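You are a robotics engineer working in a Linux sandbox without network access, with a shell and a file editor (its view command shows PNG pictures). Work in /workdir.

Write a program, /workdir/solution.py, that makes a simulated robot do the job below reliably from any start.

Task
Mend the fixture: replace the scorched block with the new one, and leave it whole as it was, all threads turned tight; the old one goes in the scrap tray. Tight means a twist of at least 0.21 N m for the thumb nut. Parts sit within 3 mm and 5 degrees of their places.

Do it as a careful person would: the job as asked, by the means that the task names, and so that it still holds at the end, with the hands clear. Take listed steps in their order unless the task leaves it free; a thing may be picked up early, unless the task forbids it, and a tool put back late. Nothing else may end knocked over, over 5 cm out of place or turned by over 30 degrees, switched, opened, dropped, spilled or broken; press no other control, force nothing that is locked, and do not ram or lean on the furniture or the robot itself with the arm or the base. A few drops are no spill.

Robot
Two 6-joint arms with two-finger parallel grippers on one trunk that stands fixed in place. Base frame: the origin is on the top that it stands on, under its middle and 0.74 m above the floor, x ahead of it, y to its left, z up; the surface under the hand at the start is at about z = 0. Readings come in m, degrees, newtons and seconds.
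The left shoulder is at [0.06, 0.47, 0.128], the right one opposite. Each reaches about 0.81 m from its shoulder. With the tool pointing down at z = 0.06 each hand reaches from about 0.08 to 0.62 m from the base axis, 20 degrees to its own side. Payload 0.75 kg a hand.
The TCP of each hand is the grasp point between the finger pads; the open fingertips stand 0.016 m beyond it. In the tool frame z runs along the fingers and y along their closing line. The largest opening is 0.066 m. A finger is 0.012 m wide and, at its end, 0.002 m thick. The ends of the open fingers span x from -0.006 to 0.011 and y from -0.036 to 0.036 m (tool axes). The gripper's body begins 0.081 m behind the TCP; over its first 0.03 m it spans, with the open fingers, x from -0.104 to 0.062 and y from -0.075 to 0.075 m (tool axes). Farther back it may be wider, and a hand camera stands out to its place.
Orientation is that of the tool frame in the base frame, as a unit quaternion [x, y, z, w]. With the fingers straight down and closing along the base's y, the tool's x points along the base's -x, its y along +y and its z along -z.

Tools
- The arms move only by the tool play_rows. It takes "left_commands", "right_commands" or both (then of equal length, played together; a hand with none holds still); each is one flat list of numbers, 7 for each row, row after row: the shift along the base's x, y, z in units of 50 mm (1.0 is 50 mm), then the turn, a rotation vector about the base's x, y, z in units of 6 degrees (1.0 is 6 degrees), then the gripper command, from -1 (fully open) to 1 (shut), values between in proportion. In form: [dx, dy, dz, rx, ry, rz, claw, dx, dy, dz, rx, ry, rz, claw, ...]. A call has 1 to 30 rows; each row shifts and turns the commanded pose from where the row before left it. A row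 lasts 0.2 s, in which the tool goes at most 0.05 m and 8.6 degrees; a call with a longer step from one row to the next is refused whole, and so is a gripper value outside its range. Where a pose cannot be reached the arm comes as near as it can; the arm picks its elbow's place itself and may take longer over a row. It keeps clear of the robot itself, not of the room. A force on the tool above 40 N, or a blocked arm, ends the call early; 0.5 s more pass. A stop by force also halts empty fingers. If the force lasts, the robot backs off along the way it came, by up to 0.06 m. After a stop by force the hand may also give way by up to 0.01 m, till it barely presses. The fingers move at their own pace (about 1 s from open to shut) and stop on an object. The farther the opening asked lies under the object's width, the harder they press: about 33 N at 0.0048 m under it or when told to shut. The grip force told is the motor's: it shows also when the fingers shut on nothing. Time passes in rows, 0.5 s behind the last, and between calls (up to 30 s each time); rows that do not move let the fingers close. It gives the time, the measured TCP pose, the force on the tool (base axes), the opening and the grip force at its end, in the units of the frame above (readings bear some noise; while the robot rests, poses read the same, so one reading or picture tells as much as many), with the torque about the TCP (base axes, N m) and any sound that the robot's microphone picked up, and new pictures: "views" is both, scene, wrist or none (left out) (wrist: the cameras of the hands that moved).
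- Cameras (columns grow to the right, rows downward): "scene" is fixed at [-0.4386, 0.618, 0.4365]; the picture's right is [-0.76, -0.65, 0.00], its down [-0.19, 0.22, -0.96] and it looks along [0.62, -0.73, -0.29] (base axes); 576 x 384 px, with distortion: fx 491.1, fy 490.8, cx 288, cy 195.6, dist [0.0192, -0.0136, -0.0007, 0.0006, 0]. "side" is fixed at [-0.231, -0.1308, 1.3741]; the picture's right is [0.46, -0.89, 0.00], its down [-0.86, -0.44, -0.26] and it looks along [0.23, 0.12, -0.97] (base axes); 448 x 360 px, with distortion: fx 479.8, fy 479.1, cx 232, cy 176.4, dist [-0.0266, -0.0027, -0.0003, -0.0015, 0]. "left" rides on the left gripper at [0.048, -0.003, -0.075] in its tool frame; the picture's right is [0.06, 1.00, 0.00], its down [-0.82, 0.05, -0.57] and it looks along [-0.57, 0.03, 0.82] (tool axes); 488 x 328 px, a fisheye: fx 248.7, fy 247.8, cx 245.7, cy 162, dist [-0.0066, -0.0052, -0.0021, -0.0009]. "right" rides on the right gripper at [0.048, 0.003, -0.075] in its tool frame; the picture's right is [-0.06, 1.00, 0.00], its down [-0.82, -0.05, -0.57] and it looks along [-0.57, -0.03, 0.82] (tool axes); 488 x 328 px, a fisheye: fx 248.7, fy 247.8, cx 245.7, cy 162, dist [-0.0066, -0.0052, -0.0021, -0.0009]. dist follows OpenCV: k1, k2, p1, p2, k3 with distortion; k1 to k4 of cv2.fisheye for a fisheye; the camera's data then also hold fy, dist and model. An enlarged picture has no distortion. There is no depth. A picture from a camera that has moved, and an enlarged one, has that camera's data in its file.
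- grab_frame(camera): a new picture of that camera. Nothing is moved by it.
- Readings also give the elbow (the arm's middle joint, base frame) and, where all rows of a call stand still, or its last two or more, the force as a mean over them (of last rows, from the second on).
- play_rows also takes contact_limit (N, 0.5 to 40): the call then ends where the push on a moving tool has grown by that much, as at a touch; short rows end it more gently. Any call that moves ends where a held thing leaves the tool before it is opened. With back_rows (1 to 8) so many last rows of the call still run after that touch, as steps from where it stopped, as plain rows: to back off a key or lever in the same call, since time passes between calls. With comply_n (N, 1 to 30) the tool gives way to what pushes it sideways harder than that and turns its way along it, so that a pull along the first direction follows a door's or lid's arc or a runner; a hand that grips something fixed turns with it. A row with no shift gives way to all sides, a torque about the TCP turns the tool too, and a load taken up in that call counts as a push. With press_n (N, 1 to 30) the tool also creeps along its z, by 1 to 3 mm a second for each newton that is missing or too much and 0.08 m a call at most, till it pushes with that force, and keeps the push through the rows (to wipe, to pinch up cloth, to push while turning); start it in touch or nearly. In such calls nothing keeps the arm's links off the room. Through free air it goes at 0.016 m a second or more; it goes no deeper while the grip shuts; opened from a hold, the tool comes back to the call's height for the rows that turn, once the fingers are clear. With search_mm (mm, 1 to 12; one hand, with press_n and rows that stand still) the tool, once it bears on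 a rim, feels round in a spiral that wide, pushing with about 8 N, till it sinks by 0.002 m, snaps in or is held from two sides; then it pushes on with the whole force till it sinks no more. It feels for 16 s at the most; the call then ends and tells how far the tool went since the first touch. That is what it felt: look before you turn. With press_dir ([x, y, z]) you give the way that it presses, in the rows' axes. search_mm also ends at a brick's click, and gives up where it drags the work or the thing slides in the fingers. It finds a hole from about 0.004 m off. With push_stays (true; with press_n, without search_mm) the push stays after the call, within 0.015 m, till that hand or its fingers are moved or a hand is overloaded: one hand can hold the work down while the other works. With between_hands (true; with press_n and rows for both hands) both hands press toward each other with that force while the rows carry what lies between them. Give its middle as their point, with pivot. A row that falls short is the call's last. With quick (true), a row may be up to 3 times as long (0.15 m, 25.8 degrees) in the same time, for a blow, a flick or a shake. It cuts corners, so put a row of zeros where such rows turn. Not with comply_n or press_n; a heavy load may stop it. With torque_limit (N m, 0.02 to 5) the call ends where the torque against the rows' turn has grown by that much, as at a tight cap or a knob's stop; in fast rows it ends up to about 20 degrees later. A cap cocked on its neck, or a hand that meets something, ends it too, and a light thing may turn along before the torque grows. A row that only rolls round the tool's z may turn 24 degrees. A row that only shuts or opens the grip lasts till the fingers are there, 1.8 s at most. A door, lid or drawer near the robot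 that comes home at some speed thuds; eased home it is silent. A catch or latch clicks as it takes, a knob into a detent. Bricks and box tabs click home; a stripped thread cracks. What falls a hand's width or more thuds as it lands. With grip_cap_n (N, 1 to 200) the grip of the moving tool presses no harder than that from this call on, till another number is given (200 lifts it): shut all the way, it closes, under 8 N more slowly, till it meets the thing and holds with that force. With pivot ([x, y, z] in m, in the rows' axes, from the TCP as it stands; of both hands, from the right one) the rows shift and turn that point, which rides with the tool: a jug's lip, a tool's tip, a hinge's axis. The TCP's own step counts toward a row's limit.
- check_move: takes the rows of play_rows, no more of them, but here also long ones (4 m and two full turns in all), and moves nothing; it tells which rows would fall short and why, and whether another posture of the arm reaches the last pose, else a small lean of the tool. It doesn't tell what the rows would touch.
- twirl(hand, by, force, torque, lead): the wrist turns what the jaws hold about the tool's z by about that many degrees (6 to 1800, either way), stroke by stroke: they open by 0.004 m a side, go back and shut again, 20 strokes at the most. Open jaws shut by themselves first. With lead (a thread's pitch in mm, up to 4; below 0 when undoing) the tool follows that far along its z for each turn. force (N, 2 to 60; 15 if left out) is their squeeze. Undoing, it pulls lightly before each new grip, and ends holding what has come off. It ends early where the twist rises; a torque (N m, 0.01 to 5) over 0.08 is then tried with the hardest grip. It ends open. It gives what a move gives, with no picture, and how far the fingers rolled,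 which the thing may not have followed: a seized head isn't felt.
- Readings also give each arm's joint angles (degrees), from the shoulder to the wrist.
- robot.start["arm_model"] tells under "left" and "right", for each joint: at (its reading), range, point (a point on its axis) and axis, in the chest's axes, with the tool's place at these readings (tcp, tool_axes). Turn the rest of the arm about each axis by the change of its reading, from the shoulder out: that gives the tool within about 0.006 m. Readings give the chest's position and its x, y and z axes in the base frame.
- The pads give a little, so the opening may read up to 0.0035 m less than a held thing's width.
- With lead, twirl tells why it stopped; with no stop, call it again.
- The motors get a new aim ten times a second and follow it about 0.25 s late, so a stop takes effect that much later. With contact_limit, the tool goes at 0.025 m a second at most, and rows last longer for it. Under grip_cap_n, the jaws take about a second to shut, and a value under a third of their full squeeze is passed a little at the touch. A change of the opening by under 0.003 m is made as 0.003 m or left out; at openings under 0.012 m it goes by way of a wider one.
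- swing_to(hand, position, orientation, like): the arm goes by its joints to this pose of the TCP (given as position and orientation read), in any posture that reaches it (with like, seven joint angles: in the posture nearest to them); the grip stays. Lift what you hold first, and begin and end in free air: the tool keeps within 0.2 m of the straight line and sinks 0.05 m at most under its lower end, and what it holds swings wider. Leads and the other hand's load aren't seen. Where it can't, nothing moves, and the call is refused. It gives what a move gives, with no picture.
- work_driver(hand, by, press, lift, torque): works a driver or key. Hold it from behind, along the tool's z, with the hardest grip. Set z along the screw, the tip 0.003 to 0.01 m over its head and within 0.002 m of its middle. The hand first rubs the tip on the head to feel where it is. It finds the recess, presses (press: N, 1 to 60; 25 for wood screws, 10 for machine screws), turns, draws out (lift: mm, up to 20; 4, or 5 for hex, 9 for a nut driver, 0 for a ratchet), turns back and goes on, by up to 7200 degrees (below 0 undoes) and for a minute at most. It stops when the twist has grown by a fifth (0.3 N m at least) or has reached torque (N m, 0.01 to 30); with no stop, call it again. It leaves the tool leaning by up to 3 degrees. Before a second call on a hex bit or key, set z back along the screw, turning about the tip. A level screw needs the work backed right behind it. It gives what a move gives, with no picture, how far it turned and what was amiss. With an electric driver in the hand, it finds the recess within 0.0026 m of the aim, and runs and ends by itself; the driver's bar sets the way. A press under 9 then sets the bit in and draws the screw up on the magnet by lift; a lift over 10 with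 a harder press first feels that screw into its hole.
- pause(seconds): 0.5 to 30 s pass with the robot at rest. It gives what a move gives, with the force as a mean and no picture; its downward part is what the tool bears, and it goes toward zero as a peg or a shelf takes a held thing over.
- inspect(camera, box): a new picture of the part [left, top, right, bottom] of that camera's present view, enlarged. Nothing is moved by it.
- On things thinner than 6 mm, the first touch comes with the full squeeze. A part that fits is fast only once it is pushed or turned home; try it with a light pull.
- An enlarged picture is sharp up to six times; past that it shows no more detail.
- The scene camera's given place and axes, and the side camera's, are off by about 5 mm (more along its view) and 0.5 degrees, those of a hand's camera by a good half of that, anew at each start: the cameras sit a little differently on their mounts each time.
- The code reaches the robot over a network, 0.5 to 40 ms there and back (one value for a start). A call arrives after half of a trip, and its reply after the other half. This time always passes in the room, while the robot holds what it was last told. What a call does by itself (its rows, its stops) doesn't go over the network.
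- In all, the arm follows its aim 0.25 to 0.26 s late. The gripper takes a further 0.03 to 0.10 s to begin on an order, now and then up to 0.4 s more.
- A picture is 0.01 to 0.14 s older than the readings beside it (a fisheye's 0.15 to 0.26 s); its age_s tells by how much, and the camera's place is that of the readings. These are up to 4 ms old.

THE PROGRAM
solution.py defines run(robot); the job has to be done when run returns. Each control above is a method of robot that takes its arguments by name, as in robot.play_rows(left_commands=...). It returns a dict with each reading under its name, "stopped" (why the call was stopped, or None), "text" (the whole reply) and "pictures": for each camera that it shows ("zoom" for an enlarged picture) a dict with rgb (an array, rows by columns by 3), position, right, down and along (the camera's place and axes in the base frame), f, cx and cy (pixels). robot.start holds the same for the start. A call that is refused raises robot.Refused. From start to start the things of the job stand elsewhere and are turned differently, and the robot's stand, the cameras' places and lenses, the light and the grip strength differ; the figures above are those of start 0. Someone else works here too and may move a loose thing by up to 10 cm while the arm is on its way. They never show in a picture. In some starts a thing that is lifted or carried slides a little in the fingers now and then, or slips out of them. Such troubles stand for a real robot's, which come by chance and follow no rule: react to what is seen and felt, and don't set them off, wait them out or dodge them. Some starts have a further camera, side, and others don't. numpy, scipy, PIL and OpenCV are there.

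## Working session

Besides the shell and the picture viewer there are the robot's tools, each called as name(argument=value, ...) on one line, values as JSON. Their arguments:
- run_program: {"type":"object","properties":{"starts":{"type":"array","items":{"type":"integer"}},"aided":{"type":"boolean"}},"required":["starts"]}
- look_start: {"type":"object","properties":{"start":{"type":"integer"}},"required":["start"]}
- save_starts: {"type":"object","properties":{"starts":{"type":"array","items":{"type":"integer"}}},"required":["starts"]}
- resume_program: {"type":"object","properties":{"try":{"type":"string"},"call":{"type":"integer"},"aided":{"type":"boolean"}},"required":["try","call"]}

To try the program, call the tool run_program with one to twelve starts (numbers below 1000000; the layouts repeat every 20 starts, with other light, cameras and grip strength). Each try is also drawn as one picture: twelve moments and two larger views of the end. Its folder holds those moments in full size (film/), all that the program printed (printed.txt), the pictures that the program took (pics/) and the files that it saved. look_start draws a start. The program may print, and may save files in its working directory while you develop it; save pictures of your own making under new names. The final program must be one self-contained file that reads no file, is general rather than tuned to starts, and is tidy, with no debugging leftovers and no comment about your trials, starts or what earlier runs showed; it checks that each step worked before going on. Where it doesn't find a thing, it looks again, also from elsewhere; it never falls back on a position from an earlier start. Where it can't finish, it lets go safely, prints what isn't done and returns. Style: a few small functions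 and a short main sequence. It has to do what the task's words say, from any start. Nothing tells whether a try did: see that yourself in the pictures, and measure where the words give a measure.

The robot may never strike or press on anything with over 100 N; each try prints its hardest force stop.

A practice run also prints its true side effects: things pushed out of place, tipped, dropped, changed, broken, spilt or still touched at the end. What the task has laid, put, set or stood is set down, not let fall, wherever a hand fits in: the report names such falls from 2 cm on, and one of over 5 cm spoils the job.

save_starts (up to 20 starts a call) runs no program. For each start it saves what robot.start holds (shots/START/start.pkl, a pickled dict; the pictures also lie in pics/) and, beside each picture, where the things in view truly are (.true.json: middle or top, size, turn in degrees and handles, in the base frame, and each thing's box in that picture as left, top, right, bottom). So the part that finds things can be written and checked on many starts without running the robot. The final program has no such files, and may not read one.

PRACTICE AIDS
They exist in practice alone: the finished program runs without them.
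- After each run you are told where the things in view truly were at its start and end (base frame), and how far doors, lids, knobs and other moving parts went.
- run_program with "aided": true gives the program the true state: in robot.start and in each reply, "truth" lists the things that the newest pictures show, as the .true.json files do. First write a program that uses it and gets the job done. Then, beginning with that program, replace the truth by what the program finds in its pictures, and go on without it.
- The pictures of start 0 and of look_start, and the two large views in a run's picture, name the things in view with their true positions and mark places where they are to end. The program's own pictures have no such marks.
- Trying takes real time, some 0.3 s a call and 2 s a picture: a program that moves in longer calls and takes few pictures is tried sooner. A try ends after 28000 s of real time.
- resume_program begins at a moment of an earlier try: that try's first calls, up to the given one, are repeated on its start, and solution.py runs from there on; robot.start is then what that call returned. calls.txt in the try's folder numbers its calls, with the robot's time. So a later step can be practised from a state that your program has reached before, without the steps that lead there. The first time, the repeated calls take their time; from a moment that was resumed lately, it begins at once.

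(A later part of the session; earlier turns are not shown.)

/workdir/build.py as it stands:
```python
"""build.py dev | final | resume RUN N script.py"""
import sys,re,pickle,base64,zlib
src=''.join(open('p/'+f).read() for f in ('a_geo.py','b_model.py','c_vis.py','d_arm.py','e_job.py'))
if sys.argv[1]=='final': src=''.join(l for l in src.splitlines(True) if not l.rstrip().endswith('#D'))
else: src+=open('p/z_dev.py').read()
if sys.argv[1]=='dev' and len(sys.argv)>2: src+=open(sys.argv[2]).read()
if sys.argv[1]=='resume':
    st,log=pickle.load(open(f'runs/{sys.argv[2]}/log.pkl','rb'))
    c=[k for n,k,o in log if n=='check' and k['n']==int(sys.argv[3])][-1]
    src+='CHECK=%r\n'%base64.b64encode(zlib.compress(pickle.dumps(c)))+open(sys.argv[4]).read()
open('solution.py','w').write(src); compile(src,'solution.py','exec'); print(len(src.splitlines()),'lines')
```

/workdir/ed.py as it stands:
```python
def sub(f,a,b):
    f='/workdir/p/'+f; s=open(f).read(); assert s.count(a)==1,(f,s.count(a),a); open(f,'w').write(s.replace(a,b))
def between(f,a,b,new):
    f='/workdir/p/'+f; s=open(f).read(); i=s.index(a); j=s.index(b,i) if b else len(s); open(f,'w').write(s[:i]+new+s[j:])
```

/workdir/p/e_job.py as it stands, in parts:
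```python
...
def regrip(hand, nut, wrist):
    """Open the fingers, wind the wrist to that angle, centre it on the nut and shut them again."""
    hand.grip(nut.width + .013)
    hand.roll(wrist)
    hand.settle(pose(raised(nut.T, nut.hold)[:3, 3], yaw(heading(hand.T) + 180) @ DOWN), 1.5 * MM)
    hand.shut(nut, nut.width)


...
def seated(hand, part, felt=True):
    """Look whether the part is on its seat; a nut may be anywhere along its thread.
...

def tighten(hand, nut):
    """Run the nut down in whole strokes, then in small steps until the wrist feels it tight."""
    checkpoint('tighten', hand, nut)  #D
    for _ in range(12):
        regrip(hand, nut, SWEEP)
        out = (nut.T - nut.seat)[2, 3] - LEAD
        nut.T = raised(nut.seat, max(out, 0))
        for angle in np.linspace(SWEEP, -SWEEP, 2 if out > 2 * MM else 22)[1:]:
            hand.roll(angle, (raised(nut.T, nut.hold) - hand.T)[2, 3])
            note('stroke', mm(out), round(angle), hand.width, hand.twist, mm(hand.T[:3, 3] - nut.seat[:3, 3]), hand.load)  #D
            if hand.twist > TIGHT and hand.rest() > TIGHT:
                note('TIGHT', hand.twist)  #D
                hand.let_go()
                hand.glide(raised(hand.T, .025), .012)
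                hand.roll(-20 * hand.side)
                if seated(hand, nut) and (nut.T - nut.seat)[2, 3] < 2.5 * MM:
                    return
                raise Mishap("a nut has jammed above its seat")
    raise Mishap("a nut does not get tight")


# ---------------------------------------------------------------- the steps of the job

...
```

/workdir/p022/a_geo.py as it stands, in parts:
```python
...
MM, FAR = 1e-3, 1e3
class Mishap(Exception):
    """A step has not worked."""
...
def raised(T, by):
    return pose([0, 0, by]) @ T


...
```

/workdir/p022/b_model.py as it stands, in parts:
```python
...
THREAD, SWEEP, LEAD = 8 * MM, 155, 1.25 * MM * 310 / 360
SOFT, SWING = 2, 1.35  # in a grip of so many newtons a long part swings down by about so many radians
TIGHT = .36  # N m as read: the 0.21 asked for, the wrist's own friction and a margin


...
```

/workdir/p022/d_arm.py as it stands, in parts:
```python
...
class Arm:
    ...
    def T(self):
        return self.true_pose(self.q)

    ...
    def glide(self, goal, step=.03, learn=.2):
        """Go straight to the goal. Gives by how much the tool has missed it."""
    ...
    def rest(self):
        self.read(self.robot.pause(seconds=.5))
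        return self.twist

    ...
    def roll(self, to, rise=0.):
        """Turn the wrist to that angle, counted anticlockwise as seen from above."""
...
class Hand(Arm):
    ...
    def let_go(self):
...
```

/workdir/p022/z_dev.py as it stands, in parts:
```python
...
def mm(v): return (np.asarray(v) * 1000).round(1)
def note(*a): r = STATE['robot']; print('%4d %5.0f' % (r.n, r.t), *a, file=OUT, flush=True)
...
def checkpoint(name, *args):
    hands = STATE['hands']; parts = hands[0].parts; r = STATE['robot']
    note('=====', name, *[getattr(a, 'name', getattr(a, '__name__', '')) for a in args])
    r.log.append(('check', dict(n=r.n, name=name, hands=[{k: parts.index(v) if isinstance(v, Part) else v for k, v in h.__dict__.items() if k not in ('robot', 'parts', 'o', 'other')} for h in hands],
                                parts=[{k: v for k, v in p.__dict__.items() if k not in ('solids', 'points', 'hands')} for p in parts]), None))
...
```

```bash
cd /workdir; grep -B5 TIGHT runs/022_start517/out.txt | cut -c1-80; grep -c vacant p/e_job.py; cat > solution.py <<'E'
import numpy as np
from scipy.spatial.transform import Rotation
def run(robot):
    s = robot.start
    h = 'left' if s['left_gripper_width'] < .035 and s['left_position'][2] < .2 else 'right'
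    z = Rotation.from_quat(s[h + '_orientation']).as_matrix()[:, 2]
    q0, y = s[h + '_joint angles'][6], s[h + '_position'][1]
    def true():
        t = [t for t in robot.grab_frame(camera='scene').get('truth', []) + robot.grab_frame(camera=h).get('truth', []) if t['name'] == 'thumb nut' and abs(t['centre'][1] - y) < .05]
        return t[0].get('yaw') if t else None
    print(h, 'yaw', true(), s[h + '_torque'][2])
    for k in range(36):
        o = robot.play_rows(**{h + '_commands': [0, 0, 0, *(z * (3 if k < 12 else 8) / 6).tolist(), 1]})
        extra = [l for l in o['text'].split('\n') if not l.startswith(('left', 'right', 'chest', 't:', 'truth'))]
        print('%.0f:%.2f' % (abs(o[h + '_joint angles'][6] - q0), o[h + '_torque'][2]), *extra, ('yaw %s' % true()) if k % 3 == 2 else '', end=' | ')
E
grep TIGHT runs/022_start517/out.txt | tail -1
```

```text
 909  1012 stroke -0.7 140 0.0297 0.11 [-0.7 -0.7 17.8] -2.3
 910  1013 stroke -0.7 125 0.0297 0.16 [-0.8 -0.7 17.8] -4.9
 911  1014 stroke -0.7 111 0.0294 0.27 [-0.8 -0.7 17.8] -3.3
 912  1015 stroke -0.7 96 0.0294 0.42 [-1.2 -0.6 17.8] -4.8
 914  1017 stroke -0.7 81 0.0297 0.57 [-1.6 -0.1 17.8] -6.1
 915  1018 TIGHT 0.55
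--
1035  1162 stroke -0.4 140 0.0307 0.31 [-1.4 -0.3 20.3] 7.6
1036  1163 stroke -0.4 125 0.0307 0.39 [-1.9 -0.2 20.4] 9.0
1038  1166 stroke -0.4 111 0.03 0.25 [-3.5 -0.4 20.3] 8.1
1039  1166 stroke -0.4 96 0.0294 0.39 [-7.1 -1.  20.1] 8.9
1041  1168 stroke -0.4 81 0.0287 0.57 [-8.4  0.4 20.4] 10.0
1042  1169 TIGHT 0.56
3
1042  1169 TIGHT 0.56
```

```bash
cd /workdir; grep -B5 TIGHT runs/022_start515/out.txt | cut -c1-80; grep -h -B1 TIGHT runs/02[12]*/out.txt | grep stroke | awk '{printf "%s ", $7; for(i=8;i<=NF;i++) printf "%s ", $i; printf "| "}'
```

```text
 937  1060 stroke -1.1 140 0.0308 0.11 [-0.1 -1.4 19.3] 0.3
 938  1060 stroke -1.1 125 0.0308 0.2 [-0.2 -1.3 19.2] 2.3
 939  1062 stroke -1.1 111 0.0308 0.29 [-0.2 -1.2 19.2] -2.8
 940  1062 stroke -1.1 96 0.0308 0.27 [-0.3 -1.1 19.2] 1.0
 941  1063 stroke -1.1 81 0.0296 0.46 [ 0.5 -1.8 18.8] 2.3
 942  1064 TIGHT 0.43
--
1069  1218    glide [-0.2  0.3 -3.4] miss [-0.7 -0.5 -0.3] z 144.6 F [1.0, -2.2,
1071  1220 stroke -0.7 140 0.0308 0.28 [-0.5 -0.4 18.3] -0.7
1072  1221 stroke -0.7 125 0.0308 0.33 [-0.8 -0.1 18.3] -8.3
1073  1222 stroke -0.7 111 0.03 0.12 [-2.  -0.9 18.1] -4.9
1074  1223 stroke -0.7 96 0.0296 0.38 [-1.4 -0.1 18.7] -5.9
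1075  1224 TIGHT 0.37
0.61 [ 0.3 -0.6 18.3] -5.4 | 0.56 [-6.4 1.9 20.1] 2.7 | 0.48 [ 0.7 -0.6 18.6] 2.2 | 0.44 [-5.7 -0.3 18. ] 0.9 | 0.54 [ 1.1 -2.5 18.1] 0.0 | 0.42 [-0.4 0.7 17.7] -1.5 | 0.46 [ 0.9 -0.3 18.1] -7.2 | 0.43 [-2.6 0.1 19.1] 0.5 | 0.5 [ 0.1 -0.6 17.8] -6.6 | 0.47 [-4.1 0.2 18.7] 1.5 | 0.46 [ 2.3 -1.8 18.4] -0.3 | 0.4 [-3.2 0. 18.8] 2.6 | 0.44 [ 0.7 -1. 20.3] 6.8 | 0.5 [-3.8 1.3 18.3] -0.5 | 0.42 [-1.2 -0.4 18.1] -5.4 | 0.51 [-1.7 0.8 18.8] 0.3 | 0.45 [ 1.2 -1.5 17.3] -6.0 | 0.42 [-0.7 0.8 18. ] -2.5 | 0.47 [ 3.7 -4.1 18.5] -4.0 | 0.5 [-0.1 0.8 17.4] -1.7 | 0.45 [-1.4 0.2 18. ] -5.6 | 0.55 [-1.2 0.4 18.1] -0.2 | 0.5 [ 2.8 -3.4 19. ] 0.2 | 0.38 [-1.5 0. 18.7] -1.2 | 0.45 [-0.3 -0.2 17.3] -5.8 | 0.47 [-0.1 1.3 17.7] -9.4 | 0.56 [-1.6 1.1 18.2] -4.0 | 0.56 [-0.5 1.7 18. ] -4.8 | 0.55 [ 1. -1.8 18.1] 0.1 | 0.4 [-1.1 0.3 18.2] 2.0 | 0.46 [ 0.5 -1.8 18.8] 2.3 | 0.38 [-1.4 -0.1 18.7] -5.9 | 0.55 [ 0.7 -0.9 18.9] 0.5 | 0.4 [-1.5 0.5 18.7] 1.2 | 0.57 [-1.6 -0.1 17.8] -6.1 | 0.57 [-8.4 0.4 20.4] 10.0 | 0.48 [-0.3 -0.3 17.9] -8.3 | 0.41 [-1.2 0.8 18.3] 3.4 | 0.43 [ 1.7 -0.9 18. ] -2.3 | 0.52 [-1.1 1.2 17.6] 0.7 | 
```

resume_program(try="022_start515", call=1075, aided=true)

```text
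start 515: the program ran to its end; ended at 1252 s after 62 calls; force stops 1, the hardest at 40 N; side effects: tf nut is still touched; picture: runs/023_start515/film.png
truly, at the start (base frame, m): new block middle [0.34, 0.11, 0.016], turned -55.0 degrees; nest plate middle [0.27, -0.04, 0.073], turned -90.0 degrees; pressure bridge middle [0.27, -0.04, 0.099], turned -90.0 degrees; spacer sleeve middle [0.27, 0.028, 0.09], turned -90.0 degrees; thrust collar middle [0.27, 0.028, 0.121], turned -90.0 degrees; spacer sleeve middle [0.27, -0.108, 0.09], turned -90.0 degrees; thrust collar middle [0.27, -0.108, 0.121], turned -90.0 degrees; thumb nut middle [0.27, 0.028, 0.134], turned -90.0 degrees; thumb nut middle [0.27, -0.108, 0.134], turned -90.0 degrees; scorched block middle [0.27, -0.04, 0.06], turned -90.0 degrees; scrap bin top [0.242, -0.33, 0.004], turned -72.0 degrees; scrap tray middle [0.242, -0.33, 0.023], turned -72.0 degrees; leaflet middle [0.562, 0.0, 0.133], turned -76.0 degrees
truly, at the end (base frame, m): new block middle [0.27, -0.04, 0.06], turned -90.0 degrees; nest plate middle [0.27, -0.04, 0.073], turned -90.0 degrees; pressure bridge middle [0.271, -0.04, 0.099], turned -90.0 degrees; spacer sleeve middle [0.27, 0.027, 0.09], turned -91.0 degrees; thrust collar middle [0.27, 0.028, 0.121], turned -90.0 degrees; spacer sleeve middle [0.27, -0.108, 0.09], turned -105.0 degrees; thrust collar middle [0.27, -0.108, 0.121], turned -76.0 degrees; thumb nut middle [0.27, 0.028, 0.134], turned -49.0 degrees; thumb nut middle [0.27, -0.108, 0.134], turned 38.0 degrees; scorched block middle [0.242, -0.329, 0.02], turned -161.0 degrees; scrap bin top [0.242, -0.33, 0.004], turned -72.0 degrees; leaflet middle [0.562, 0.0, 0.133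], turned -76.0 degrees; scrap tray middle [0.242, -0.33, 0.023], turned -72.0 degrees
left yaw -1.0 0.34
3:0.40  | 5:0.44  | 8:0.47 yaw -8.0 | 11:0.49  | 14:0.53  | 17:0.52 yaw -15.0 | 20:0.58  | 23:0.57  | 26:0.55 yaw -20.0 | 29:0.50  | 33:0.45  | 35:0.63 yaw -22.0 | 42:0.72  | 53:0.29  | 59:0.57 yaw -34.0 | 66:0.79  | 73:0.97  | 80:1.08 yaw -47.0 | 93:0.29  | 100:0.42  | 111:0.00 yaw -49.0 | 118:0.15  | 122:-0.02 stops so far: 1, the hardest at 40 N stopped in row 1 (left hand): the force on the tool passed its limit at 40 N (the readings are from after the stop); the commanded pose is now the measured one  | 129:0.01 stops so far: 1, the hardest at 40 N stopped in row 1 (left hand): the held thing left the tool; the commanded pose is now the measured one yaw -49.0 | 136:-0.02 stops so far: 1, the hardest at 40 N  | 144:0.03 stops so far: 1, the hardest at 40 N  | 152:-0.01 stops so far: 1, the hardest at 40 N yaw -49.0 | 159:0.03 stops so far: 1, the hardest at 40 N  | 167:0.07 stops so far: 1, the hardest at 40 N  | 174:0.06 stops so far: 1, the hardest at 40 N yaw -49.0 | 182:0.06 stops so far: 1, the hardest at 40 N  | 190:0.07 stops so far: 1, the hardest at 40 N  | 198:0.04 stops so far: 1, the hardest at 40 N yaw -49.0 | 206:0.02 stops so far: 1, the hardest at 40 N  | 213:0.02 stops so far: 1, the hardest at 40 N  | 221:-0.01 stops so far: 1, the hardest at 40 N yaw -49.0 |
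```

```bash
cd /workdir; cat > tmp/e1.py <<'E'
from ed import *
sub('b_model.py','''TIGHT = .36  # N m as read: the 0.21 asked for, the wrist's own friction and a margin
''','''# The twist aimed at and the least that will do, in N m as read: the 0.21 asked for,
# the friction in the wrist and under the nut, and a margin.
TIGHT, ENOUGH = .48, .38
''')
between('e_job.py','def tighten(','# ---------------------------------------------------------------- the steps','''def stroke_down(hand, nut, twist):
    """Turn the nut on by one stroke, near its seat in small steps, till the hand slips off
    centre or feels that twist. Tells whether it has felt it."""
    regrip(hand, nut, SWEEP)
    out = (nut.T - nut.seat)[2, 3] - LEAD
    nut.T = raised(nut.seat, max(out, 0))
    for angle in np.linspace(SWEEP, -SWEEP, 2 if out > 2 * MM else 22)[1:]:
        stopped = hand.roll(angle, (raised(nut.T, nut.hold) - hand.T)[2, 3])
        note('stroke', mm(out), round(angle), hand.width, hand.twist, mm(hand.T[:3, 3] - nut.seat[:3, 3]), hand.load)  #D
        if hand.twist > twist and hand.rest() > twist:
            return True
        if stopped or norm((hand.T - nut.T)[:2, 3]) > 5 * MM:
            break
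    return False


def tighten(hand, nut):
    """Run the nut down until the wrist feels it tight, and see that it is on its seat."""
    checkpoint('tighten', hand, nut)  #D
    if not any(stroke_down(hand, nut, twist) for twist in [TIGHT] * 12 + [ENOUGH] * 5):
        raise Mishap("a nut does not get tight")
    print(f"A nut is tightened with {hand.twist:.2f} N m.")
    note('TIGHT', hand.twist)  #D
    hand.let_go()
    hand.glide(raised(hand.T, .025), .012)
    hand.roll(-20 * hand.side)
    if not seated(hand, nut) or (nut.T - nut.seat)[2, 3] > 2.5 * MM:
        raise Mishap("a nut has jammed above its seat")


''')
E
PYTHONPATH=. python3 tmp/e1.py; python3 build.py dev; cp -r p p024
```

```text
1562 lines
```

run_program(starts=[533,535,537,540,541,542,546,547,549,551,554,558], aided=false)

```text
start 533: the program ran to its end; ended at 1227 s after 1085 calls; force stops 0; side effects: none; picture: runs/024_start533/film.png
truly, at the start (base frame, m): new block middle [0.338, 0.191, 0.016], turned -124.0 degrees; nest plate middle [0.27, 0.01, 0.073], turned -90.0 degrees; pressure bridge middle [0.27, 0.01, 0.099], turned -90.0 degrees; spacer sleeve middle [0.27, 0.078, 0.09], turned -90.0 degrees; thrust collar middle [0.27, 0.078, 0.121], turned -90.0 degrees; spacer sleeve middle [0.27, -0.058, 0.09], turned -90.0 degrees; thrust collar middle [0.27, -0.058, 0.121], turned -90.0 degrees; thumb nut middle [0.27, 0.078, 0.134], turned -90.0 degrees; thumb nut middle [0.27, -0.058, 0.134], turned -90.0 degrees; scorched block middle [0.27, 0.01, 0.06], turned -90.0 degrees; scrap bin top [0.224, -0.273, 0.004], turned -82.0 degrees; scrap tray middle [0.224, -0.273, 0.023], turned -82.0 degrees; leaflet middle [0.556, -0.057, 0.133],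 turned -83.0 degrees
truly, at the end (base frame, m): new block middle [0.27, 0.01, 0.06], turned -90.0 degrees; nest plate middle [0.27, 0.009, 0.073], turned -90.0 degrees; pressure bridge middle [0.271, 0.01, 0.099], turned -90.0 degrees; spacer sleeve middle [0.27, 0.078, 0.09], turned -90.0 degrees; thrust collar middle [0.271, 0.078, 0.121], turned -90.0 degrees; spacer sleeve middle [0.27, -0.058, 0.09], turned -89.0 degrees; thrust collar middle [0.27, -0.058, 0.121], turned -90.0 degrees; thumb nut middle [0.27, 0.078, 0.134], turned -72.0 degrees; thumb nut middle [0.27, -0.058, 0.134], turned 33.0 degrees; scorched block middle [0.223, -0.274, 0.02], turned -173.0 degrees; scrap bin top [0.224, -0.273, 0.004], turned -82.0 degrees; scrap tray middle [0.224, -0.273, 0.023], turned -82.0 degrees
A nut is tightened with 0.55 N m.
A nut is tightened with 0.53 N m.
real 2167 s

start 535: the program ran to its end; ended at 1369 s after 1210 calls; force stops 0; side effects: none; picture: runs/024_start535/film.png
truly, at the start (base frame, m): new block middle [0.34, 0.11, 0.016], turned -55.0 degrees; nest plate middle [0.27, -0.04, 0.073], turned -90.0 degrees; pressure bridge middle [0.27, -0.04, 0.099], turned -90.0 degrees; spacer sleeve middle [0.27, 0.028, 0.09], turned -90.0 degrees; thrust collar middle [0.27, 0.028, 0.121], turned -90.0 degrees; spacer sleeve middle [0.27, -0.108, 0.09], turned -90.0 degrees; thrust collar middle [0.27, -0.108, 0.121], turned -90.0 degrees; thumb nut middle [0.27, 0.028, 0.134], turned -90.0 degrees; thumb nut middle [0.27, -0.108, 0.134], turned -90.0 degrees; scorched block middle [0.27, -0.04, 0.06], turned -90.0 degrees; scrap bin top [0.242, -0.33, 0.004], turned -72.0 degrees; scrap tray middle [0.242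, -0.33, 0.023], turned -72.0 degrees; leaflet middle [0.562, 0.0, 0.133], turned -76.0 degrees
truly, at the end (base frame, m): new block middle [0.27, -0.04, 0.06], turned -90.0 degrees; nest plate middle [0.271, -0.039, 0.073], turned -90.0 degrees; pressure bridge middle [0.27, -0.039, 0.099], turned -90.0 degrees; spacer sleeve middle [0.27, 0.028, 0.09], turned 127.0 degrees; thrust collar middle [0.271, 0.028, 0.121], turned -90.0 degrees; spacer sleeve middle [0.27, -0.108, 0.09], turned -104.0 degrees; thrust collar middle [0.27, -0.107, 0.121], turned -95.0 degrees; thumb nut middle [0.27, 0.028, 0.134], turned 38.0 degrees; thumb nut middle [0.27, -0.108, 0.134], turned 28.0 degrees; scorched block middle [0.242, -0.329, 0.02], turned -162.0 degrees; scrap bin top [0.242, -0.33, 0.004], turned -72.0 degrees; scrap tray middle [0.242, -0.33, 0.023], turned -72.0 degrees
Mishap: stopped in row 5 (left hand): the held thing left the tool; the commanded pose is now the measured one
Mishap: the sleeve is not where it was
A nut is tightened with 0.55 N m.
A nut is tightened with 0.49 N m.
real 2431 s

start 537: the program ran to its end; ended at 1227 s after 1080 calls; force stops 0; side effects: none; picture: runs/024_start537/film.png
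truly, at the start (base frame, m): new block middle [0.253, 0.187, 0.016], turned 107.0 degrees; nest plate middle [0.17, 0.01, 0.073], turned -90.0 degrees; pressure bridge middle [0.17, 0.01, 0.099], turned -90.0 degrees; spacer sleeve middle [0.17, 0.078, 0.09], turned -90.0 degrees; thrust collar middle [0.17, 0.078, 0.121], turned -90.0 degrees; spacer sleeve middle [0.17, -0.058, 0.09], turned -90.0 degrees; thrust collar middle [0.17, -0.058, 0.121], turned -90.0 degrees; thumb nut middle [0.17, 0.078, 0.134], turned -90.0 degrees; thumb nut middle [0.17, -0.058, 0.134], turned -90.0 degrees; scorched block middle [0.17, 0.01, 0.06], turned -90.0 degrees; scrap bin top [0.228, -0.293, 0.004], turned -79.0 degrees; leaflet middle [0.476, -0.084, 0.133], turned -92.0 degrees; scrap tray middle [0.228, -0.293, 0.023], turned -79.0 degrees
truly, at the end (base frame, m): new block middle [0.17, 0.01, 0.06], turned 90.0 degrees; nest plate middle [0.171, 0.009, 0.073], turned -90.0 degrees; pressure bridge middle [0.17, 0.01, 0.099], turned -90.0 degrees; spacer sleeve middle [0.17, 0.078, 0.09], turned -90.0 degrees; thrust collar middle [0.17, 0.078, 0.121], turned -90.0 degrees; spacer sleeve middle [0.17, -0.058, 0.09], turned -90.0 degrees; thrust collar middle [0.17, -0.058, 0.121], turned -91.0 degrees; thumb nut middle [0.17, 0.078, 0.134], turned 0.0 degrees; thumb nut middle [0.17, -0.058, 0.134], turned -40.0 degrees; scorched block middle [0.228, -0.294, 0.02], turned -169.0 degrees; scrap bin top [0.228, -0.293, 0.004], turned -79.0 degrees; scrap tray middle [0.228, -0.293, 0.023], turned -79.0 degrees; leaflet middle [0.476, -0.084, 0.133], turned -92.0 degrees
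A nut is tightened with 0.63 N m.
A nut is tightened with 0.49 N m.
real 2199 s

start 540: the program ran to its end; ended at 1277 s after 1100 calls; force stops 0; side effects: none; picture: runs/024_start540/film.png
truly, at the start (base frame, m): new block middle [0.186, 0.297, 0.016], turned 119.0 degrees; nest plate middle [0.17, 0.01, 0.073], turned -90.0 degrees; pressure bridge middle [0.17, 0.01, 0.099], turned -90.0 degrees; spacer sleeve middle [0.17, 0.078, 0.09], turned -90.0 degrees; thrust collar middle [0.17, 0.078, 0.121], turned -90.0 degrees; spacer sleeve middle [0.17, -0.058, 0.09], turned -90.0 degrees; thrust collar middle [0.17, -0.058, 0.121], turned -90.0 degrees; thumb nut middle [0.17, 0.078, 0.134], turned -90.0 degrees; thumb nut middle [0.17, -0.058, 0.134], turned -90.0 degrees; scorched block middle [0.17, 0.01, 0.06], turned -90.0 degrees; scrap bin top [0.103, -0.264, 0.004], turned -92.0 degrees; leaflet middle [0.473, -0.043, 0.133], turned -90.0 degrees; scrap tray middle [0.103, -0.264, 0.023], turned -92.0 degrees
truly, at the end (base frame, m): new block middle [0.17, 0.01, 0.06], turned 90.0 degrees; nest plate middle [0.171, 0.01, 0.073], turned -90.0 degrees; pressure bridge middle [0.17, 0.01, 0.099], turned -90.0 degrees; spacer sleeve middle [0.17, 0.078, 0.09], turned -100.0 degrees; thrust collar middle [0.17, 0.078, 0.121], turned -90.0 degrees; spacer sleeve middle [0.17, -0.058, 0.09], turned -90.0 degrees; thrust collar middle [0.17, -0.058, 0.121], turned -91.0 degrees; thumb nut middle [0.17, 0.078, 0.134], turned -2.0 degrees; thumb nut middle [0.17, -0.058, 0.134], turned -5.0 degrees; scorched block middle [0.103, -0.262, 0.02], turned -1.0 degrees; scrap bin top [0.103, -0.264, 0.004], turned -92.0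 degrees; scrap tray middle [0.103, -0.264, 0.023], turned -92.0 degrees
Mishap: stopped in row 8 (left hand): the held thing left the tool; the commanded pose is now the measured one
Mishap: stopped in row 5 (left hand): the held thing left the tool; the commanded pose is now the measured one
A nut is tightened with 0.54 N m.
A nut is tightened with 0.52 N m.
real 2283 s

start 541: the program ran to its end; ended at 1234 s after 1102 calls; force stops 0; side effects: none; picture: runs/024_start541/film.png
truly, at the start (base frame, m): new block middle [0.173, 0.275, 0.016], turned 63.0 degrees; nest plate middle [0.22, 0.06, 0.073], turned -90.0 degrees; pressure bridge middle [0.22, 0.06, 0.099], turned -90.0 degrees; spacer sleeve middle [0.22, 0.128, 0.09], turned -90.0 degrees; thrust collar middle [0.22, 0.128, 0.121], turned -90.0 degrees; spacer sleeve middle [0.22, -0.008, 0.09], turned -90.0 degrees; thrust collar middle [0.22, -0.008, 0.121], turned -90.0 degrees; thumb nut middle [0.22, 0.128, 0.134], turned -90.0 degrees; thumb nut middle [0.22, -0.008, 0.134], turned -90.0 degrees; scorched block middle [0.22, 0.06, 0.06], turned -90.0 degrees; scrap bin top [0.194, -0.243, 0.004], turned -109.0 degrees; leaflet middle [0.507, 0.207, 0.133], turned -82.0 degrees; scrap tray middle [0.194, -0.243, 0.023], turned -109.0 degrees
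truly, at the end (base frame, m): new block middle [0.22, 0.06, 0.06], turned 90.0 degrees; nest plate middle [0.22, 0.06, 0.073], turned -90.0 degrees; pressure bridge middle [0.22, 0.06, 0.099], turned -90.0 degrees; spacer sleeve middle [0.221, 0.128, 0.09], turned -80.0 degrees; thrust collar middle [0.22, 0.129, 0.121], turned -90.0 degrees; spacer sleeve middle [0.22, -0.008, 0.09], turned -104.0 degrees; thrust collar middle [0.22, -0.008, 0.121], turned -91.0 degrees; thumb nut middle [0.22, 0.128, 0.134], turned -15.0 degrees; thumb nut middle [0.22, -0.008, 0.134], turned 6.0 degrees; scorched block middle [0.196, -0.241, 0.02], turned -19.0 degrees; scrap bin top [0.194, -0.243, 0.004], turned -109.0 degrees; scrap tray middle [0.194, -0.243, 0.023], turned -109.0 degrees; leaflet middle [0.507, 0.207, 0.133], turned -82.0 degrees
Mishap: stopped in row 5 (left hand): the held thing left the tool; the commanded pose is now the measured one
A nut is tightened with 0.58 N m.
A nut is tightened with 0.50 N m.
real 2238 s

start 542: the program ran to its end; ended at 1225 s after 1050 calls; force stops 0; side effects: none; picture: runs/024_start542/film.png
truly, at the start (base frame, m): new block middle [0.299, 0.125, 0.016], turned -11.0 degrees; nest plate middle [0.22, -0.04, 0.073], turned -90.0 degrees; pressure bridge middle [0.22, -0.04, 0.099], turned -90.0 degrees; spacer sleeve middle [0.22, 0.028, 0.09], turned -90.0 degrees; thrust collar middle [0.22, 0.028, 0.121], turned -90.0 degrees; spacer sleeve middle [0.22, -0.108, 0.09], turned -90.0 degrees; thrust collar middle [0.22, -0.108, 0.121], turned -90.0 degrees; thumb nut middle [0.22, 0.028, 0.134], turned -90.0 degrees; thumb nut middle [0.22, -0.108, 0.134], turned -90.0 degrees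; scorched block middle [0.22, -0.04, 0.06], turned -90.0 degrees; scrap bin top [0.291, -0.295, 0.004], turned -69.0 degrees; scrap tray middle [0.291, -0.295, 0.023], turned -69.0 degrees; leaflet middle [0.53, -0.076, 0.133], turned -92.0 degrees
truly, at the end (base frame, m): new block middle [0.22, -0.04, 0.06], turned -90.0 degrees; nest plate middle [0.22, -0.04, 0.073], turned -90.0 degrees; pressure bridge middle [0.221, -0.04, 0.099], turned -90.0 degrees; spacer sleeve middle [0.221, 0.028, 0.09], turned -90.0 degrees; thrust collar middle [0.22, 0.027, 0.121], turned -90.0 degrees; spacer sleeve middle [0.22, -0.108, 0.09], turned -162.0 degrees; thrust collar middle [0.22, -0.107, 0.121], turned -90.0 degrees; thumb nut middle [0.22, 0.028, 0.134], turned -16.0 degrees; thumb nut middle [0.22, -0.108, 0.134], turned 27.0 degrees; scorched block middle [0.291, -0.292, 0.02], turned -159.0 degrees; scrap bin top [0.291, -0.295, 0.004], turned -69.0 degrees; scrap tray middle [0.291, -0.295, 0.023], turned -69.0 degrees
A nut is tightened with 0.56 N m.
A nut is tightened with 0.60 N m.
real 2337 s

start 546: the program ran to its end; ended at 1263 s after 1111 calls; force stops 0; side effects: none; picture: runs/024_start546/film.png
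truly, at the start (base frame, m): new block middle [0.126, 0.26, 0.016], turned 149.0 degrees; nest plate middle [0.22, 0.06, 0.073], turned -90.0 degrees; pressure bridge middle [0.22, 0.06, 0.099], turned -90.0 degrees; spacer sleeve middle [0.22, 0.128, 0.09], turned -90.0 degrees; thrust collar middle [0.22, 0.128, 0.121], turned -90.0 degrees; spacer sleeve middle [0.22, -0.008, 0.09], turned -90.0 degrees; thrust collar middle [0.22, -0.008, 0.121], turned -90.0 degrees; thumb nut middle [0.22, 0.128, 0.134], turned -90.0 degrees; thumb nut middle [0.22, -0.008, 0.134], turned -90.0 degrees; scorched block middle [0.22, 0.06, 0.06], turned -90.0 degrees; scrap bin top [0.316, -0.247, 0.004], turned -92.0 degrees; leaflet middle [0.495, 0.108, 0.133], turned -72.0 degrees; scrap tray middle [0.316, -0.247, 0.023], turned -92.0 degrees
truly, at the end (base frame, m): new block middle [0.22, 0.06, 0.06], turned 90.0 degrees; nest plate middle [0.22, 0.059, 0.073], turned -90.0 degrees; pressure bridge middle [0.221, 0.06, 0.099], turned -90.0 degrees; spacer sleeve middle [0.22, 0.128, 0.09], turned -90.0 degrees; thrust collar middle [0.221, 0.128, 0.121], turned -165.0 degrees; spacer sleeve middle [0.221, -0.008, 0.09], turned -89.0 degrees; thrust collar middle [0.22, -0.007, 0.121], turned -90.0 degrees; thumb nut middle [0.22, 0.128, 0.134], turned -128.0 degrees; thumb nut middle [0.22, -0.008, 0.134], turned 22.0 degrees; scorched block middle [0.316, -0.243, 0.02], turned -1.0 degrees; scrap bin top [0.316, -0.247, 0.004], turned -92.0 degrees; scrap tray middle [0.316, -0.247, 0.023], turned -92.0 degrees; leaflet middle [0.495, 0.108, 0.133], turned -72.0 degrees
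Mishap: the plate is not where it was
A nut is tightened with 0.58 N m.
A nut is tightened with 0.54 N m.
real 2307 s

start 547: the program ran to its end; ended at 1271 s after 1098 calls; force stops 0; side effects: none; picture: runs/024_start547/film.png
truly, at the start (base frame, m): new block middle [0.191, 0.307, 0.016], turned 81.0 degrees; nest plate middle [0.22, -0.04, 0.073], turned -90.0 degrees; pressure bridge middle [0.22, -0.04, 0.099], turned -90.0 degrees; spacer sleeve middle [0.22, 0.028, 0.09], turned -90.0 degrees; thrust collar middle [0.22, 0.028, 0.121], turned -90.0 degrees; spacer sleeve middle [0.22, -0.108, 0.09], turned -90.0 degrees; thrust collar middle [0.22, -0.108, 0.121], turned -90.0 degrees; thumb nut middle [0.22, 0.028, 0.134], turned -90.0 degrees; thumb nut middle [0.22, -0.108, 0.134], turned -90.0 degrees; scorched block middle [0.22, -0.04, 0.06], turned -90.0 degrees; scrap bin top [0.243, -0.383, 0.004], turned -52.0 degrees; leaflet middle [0.499, 0.09, 0.133], turned -103.0 degrees; scrap tray middle [0.243, -0.383, 0.023], turned -52.0 degrees
truly, at the end (base frame, m): new block middle [0.22, -0.04, 0.06], turned 90.0 degrees; nest plate middle [0.221, -0.039, 0.073], turned -90.0 degrees; pressure bridge middle [0.22, -0.039, 0.099], turned -90.0 degrees; spacer sleeve middle [0.221, 0.028, 0.09], turned -90.0 degrees; thrust collar middle [0.221, 0.028, 0.121], turned -90.0 degrees; spacer sleeve middle [0.22, -0.108, 0.09], turned -90.0 degrees; thrust collar middle [0.22, -0.108, 0.121], turned -105.0 degrees; thumb nut middle [0.22, 0.028, 0.134], turned -19.0 degrees; thumb nut middle [0.22, -0.108, 0.134], turned 5.0 degrees; scorched block middle [0.245, -0.379, 0.02], turned -142.0 degrees; scrap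 bin top [0.243, -0.382, 0.004], turned -52.0 degrees; scrap tray middle [0.243, -0.382, 0.023], turned -52.0 degrees
A nut is tightened with 0.53 N m.
A nut is tightened with 0.54 N m.
real 2261 s

start 549: the program ran to its end; ended at 1228 s after 1097 calls; force stops 0; side effects: none; picture: runs/024_start549/film.png
truly, at the start (base frame, m): new block middle [0.276, 0.12, 0.016], turned -103.0 degrees; nest plate middle [0.22, -0.09, 0.073], turned -90.0 degrees; pressure bridge middle [0.22, -0.09, 0.099], turned -90.0 degrees; spacer sleeve middle [0.22, -0.022, 0.09], turned -90.0 degrees; thrust collar middle [0.22, -0.022, 0.121], turned -90.0 degrees; spacer sleeve middle [0.22, -0.158, 0.09], turned -90.0 degrees; thrust collar middle [0.22, -0.158, 0.121], turned -90.0 degrees; thumb nut middle [0.22, -0.022, 0.134], turned -90.0 degrees; thumb nut middle [0.22, -0.158, 0.134], turned -90.0 degrees; scorched block middle [0.22, -0.09, 0.06], turned -90.0 degrees; scrap bin top [0.298, -0.377, 0.004], turned -120.0 degrees; scrap tray middle [0.298, -0.377, 0.023], turned -120.0 degrees
truly, at the end (base frame, m): new block middle [0.22, -0.09, 0.06], turned -90.0 degrees; nest plate middle [0.22, -0.09, 0.073], turned -90.0 degrees; pressure bridge middle [0.22, -0.089, 0.099], turned -90.0 degrees; spacer sleeve middle [0.221, -0.022, 0.09], turned -90.0 degrees; thrust collar middle [0.221, -0.022, 0.121], turned -90.0 degrees; spacer sleeve middle [0.22, -0.158, 0.09], turned -90.0 degrees; thrust collar middle [0.22, -0.158, 0.121], turned -90.0 degrees; thumb nut middle [0.22, -0.022, 0.134], turned -3.0 degrees; thumb nut middle [0.22, -0.158, 0.134], turned 28.0 degrees; scorched block middle [0.3, -0.375, 0.02],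 turned -29.0 degrees; scrap bin top [0.298, -0.377, 0.004], turned -120.0 degrees; scrap tray middle [0.298, -0.377, 0.023], turned -120.0 degrees
Mishap: stopped in row 3 (left hand): the held thing left the tool; the commanded pose is now the measured one
A nut is tightened with 0.60 N m.
A nut is tightened with 0.55 N m.
real 2362 s

start 551: the program ran to its end; ended at 1213 s after 1083 calls; force stops 0; side effects: none; picture: runs/024_start551/film.png
truly, at the start (base frame, m): new block middle [0.238, 0.178, 0.016], turned 61.0 degrees; nest plate middle [0.17, 0.01, 0.073], turned -90.0 degrees; pressure bridge middle [0.17, 0.01, 0.099], turned -90.0 degrees; spacer sleeve middle [0.17, 0.078, 0.09], turned -90.0 degrees; thrust collar middle [0.17, 0.078, 0.121], turned -90.0 degrees; spacer sleeve middle [0.17, -0.058, 0.09], turned -90.0 degrees; thrust collar middle [0.17, -0.058, 0.121], turned -90.0 degrees; thumb nut middle [0.17, 0.078, 0.134], turned -90.0 degrees; thumb nut middle [0.17, -0.058, 0.134], turned -90.0 degrees; scorched block middle [0.17, 0.01, 0.06], turned -90.0 degrees; scrap bin top [0.19, -0.25, 0.004], turned -83.0 degrees; leaflet middle [0.442, -0.04, 0.133], turned -96.0 degrees; scrap tray middle [0.19, -0.25, 0.023], turned -83.0 degrees
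truly, at the end (base frame, m): new block middle [0.17, 0.01, 0.06], turned 90.0 degrees; nest plate middle [0.17, 0.01, 0.073], turned -90.0 degrees; pressure bridge middle [0.17, 0.01, 0.099], turned -90.0 degrees; spacer sleeve middle [0.171, 0.078, 0.09], turned -91.0 degrees; thrust collar middle [0.171, 0.078, 0.121], turned -90.0 degrees; spacer sleeve middle [0.17, -0.058, 0.09], turned -90.0 degrees; thrust collar middle [0.171, -0.058, 0.121], turned -91.0 degrees; thumb nut middle [0.17, 0.078, 0.134], turned -11.0 degrees; thumb nut middle [0.17, -0.058, 0.134], turned 11.0 degrees; scorched block middle [0.191, -0.248, 0.02], turned -173.0 degrees; scrap bin top [0.19, -0.25, 0.004], turned -83.0 degrees; scrap tray middle [0.19, -0.25, 0.023], turned -83.0 degrees
A nut is tightened with 0.59 N m.
A nut is tightened with 0.57 N m.
real 2196 s

start 554: the program ran to its end; ended at 1269 s after 1118 calls; force stops 0; side effects: none; picture: runs/024_start554/film.png
truly, at the start (base frame, m): new block middle [0.305, 0.245, 0.016], turned -135.0 degrees; nest plate middle [0.22, -0.04, 0.073], turned -90.0 degrees; pressure bridge middle [0.22, -0.04, 0.099], turned -90.0 degrees; spacer sleeve middle [0.22, 0.028, 0.09], turned -90.0 degrees; thrust collar middle [0.22, 0.028, 0.121], turned -90.0 degrees; spacer sleeve middle [0.22, -0.108, 0.09], turned -90.0 degrees; thrust collar middle [0.22, -0.108, 0.121], turned -90.0 degrees; thumb nut middle [0.22, 0.028, 0.134], turned -90.0 degrees; thumb nut middle [0.22, -0.108, 0.134], turned -90.0 degrees; scorched block middle [0.22, -0.04, 0.06], turned -90.0 degrees; scrap bin top [0.249, -0.276, 0.004], turned -61.0 degrees; leaflet middle [0.509, -0.113, 0.133], turned -86.0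 degrees; scrap tray middle [0.249, -0.276, 0.023], turned -61.0 degrees
truly, at the end (base frame, m): new block middle [0.22, -0.04, 0.06], turned -90.0 degrees; nest plate middle [0.221, -0.039, 0.073], turned -90.0 degrees; pressure bridge middle [0.22, -0.04, 0.099], turned -90.0 degrees; spacer sleeve middle [0.22, 0.028, 0.09], turned -90.0 degrees; thrust collar middle [0.221, 0.028, 0.121], turned -90.0 degrees; spacer sleeve middle [0.22, -0.108, 0.09], turned -75.0 degrees; thrust collar middle [0.22, -0.107, 0.121], turned -90.0 degrees; thumb nut middle [0.22, 0.028, 0.134], turned -17.0 degrees; thumb nut middle [0.22, -0.108, 0.134], turned 11.0 degrees; scorched block middle [0.248, -0.274, 0.02], turned -151.0 degrees; scrap bin top [0.249, -0.276, 0.004], turned -61.0 degrees; scrap tray middle [0.249, -0.276, 0.023], turned -61.0 degrees
A nut is tightened with 0.56 N m.
A nut is tightened with 0.60 N m.
real 2434 s

start 558: the program ran to its end; ended at 1257 s after 1102 calls; force stops 0; side effects: none; picture: runs/024_start558/film.png
truly, at the start (base frame, m): new block middle [0.27, 0.238, 0.016], turned -142.0 degrees; nest plate middle [0.27, 0.01, 0.073], turned -90.0 degrees; pressure bridge middle [0.27, 0.01, 0.099], turned -90.0 degrees; spacer sleeve middle [0.27, 0.078, 0.09], turned -90.0 degrees; thrust collar middle [0.27, 0.078, 0.121], turned -90.0 degrees; spacer sleeve middle [0.27, -0.058, 0.09], turned -90.0 degrees; thrust collar middle [0.27, -0.058, 0.121], turned -90.0 degrees; thumb nut middle [0.27, 0.078, 0.134], turned -90.0 degrees; thumb nut middle [0.27, -0.058, 0.134], turned -90.0 degrees; scorched block middle [0.27, 0.01, 0.06], turned -90.0 degrees; scrap bin top [0.235, -0.333,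 0.004], turned -73.0 degrees; leaflet middle [0.546, -0.004, 0.133], turned -91.0 degrees; scrap tray middle [0.235, -0.333, 0.023], turned -73.0 degrees
truly, at the end (base frame, m): new block middle [0.27, 0.01, 0.06], turned -90.0 degrees; nest plate middle [0.27, 0.01, 0.073], turned -90.0 degrees; pressure bridge middle [0.27, 0.01, 0.099], turned -90.0 degrees; spacer sleeve middle [0.27, 0.078, 0.09], turned -90.0 degrees; thrust collar middle [0.271, 0.078, 0.121], turned -91.0 degrees; spacer sleeve middle [0.27, -0.058, 0.09], turned -90.0 degrees; thrust collar middle [0.271, -0.058, 0.121], turned -91.0 degrees; thumb nut middle [0.27, 0.078, 0.134], turned -35.0 degrees; thumb nut middle [0.27, -0.058, 0.134], turned 18.0 degrees; scorched block middle [0.237, -0.336, 0.02], turned -163.0 degrees; scrap bin top [0.235, -0.333, 0.004], turned -73.0 degrees; scrap tray middle [0.235, -0.333, 0.023], turned -73.0 degrees
A nut is tightened with 0.50 N m.
A nut is tightened with 0.59 N m.
real 2417 s
```

```bash
cd /workdir && cp solution.py tmp/solution_dev_024.py && python3 build.py final && wc -l solution.py && grep -nE "note\(|snap\(|show\(|checkpoint|pickle|open\(|#D|truth|imwrite|TODO|debug" solution.py; python3 -m py_compile solution.py && echo ok; python3 -m pyflakes solution.py 2>&1 | head; awk 'length>110' solution.py | wc -l
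```

```text
1473 lines
1473 solution.py
ok
python3.13: No module named pyflakes
0
```

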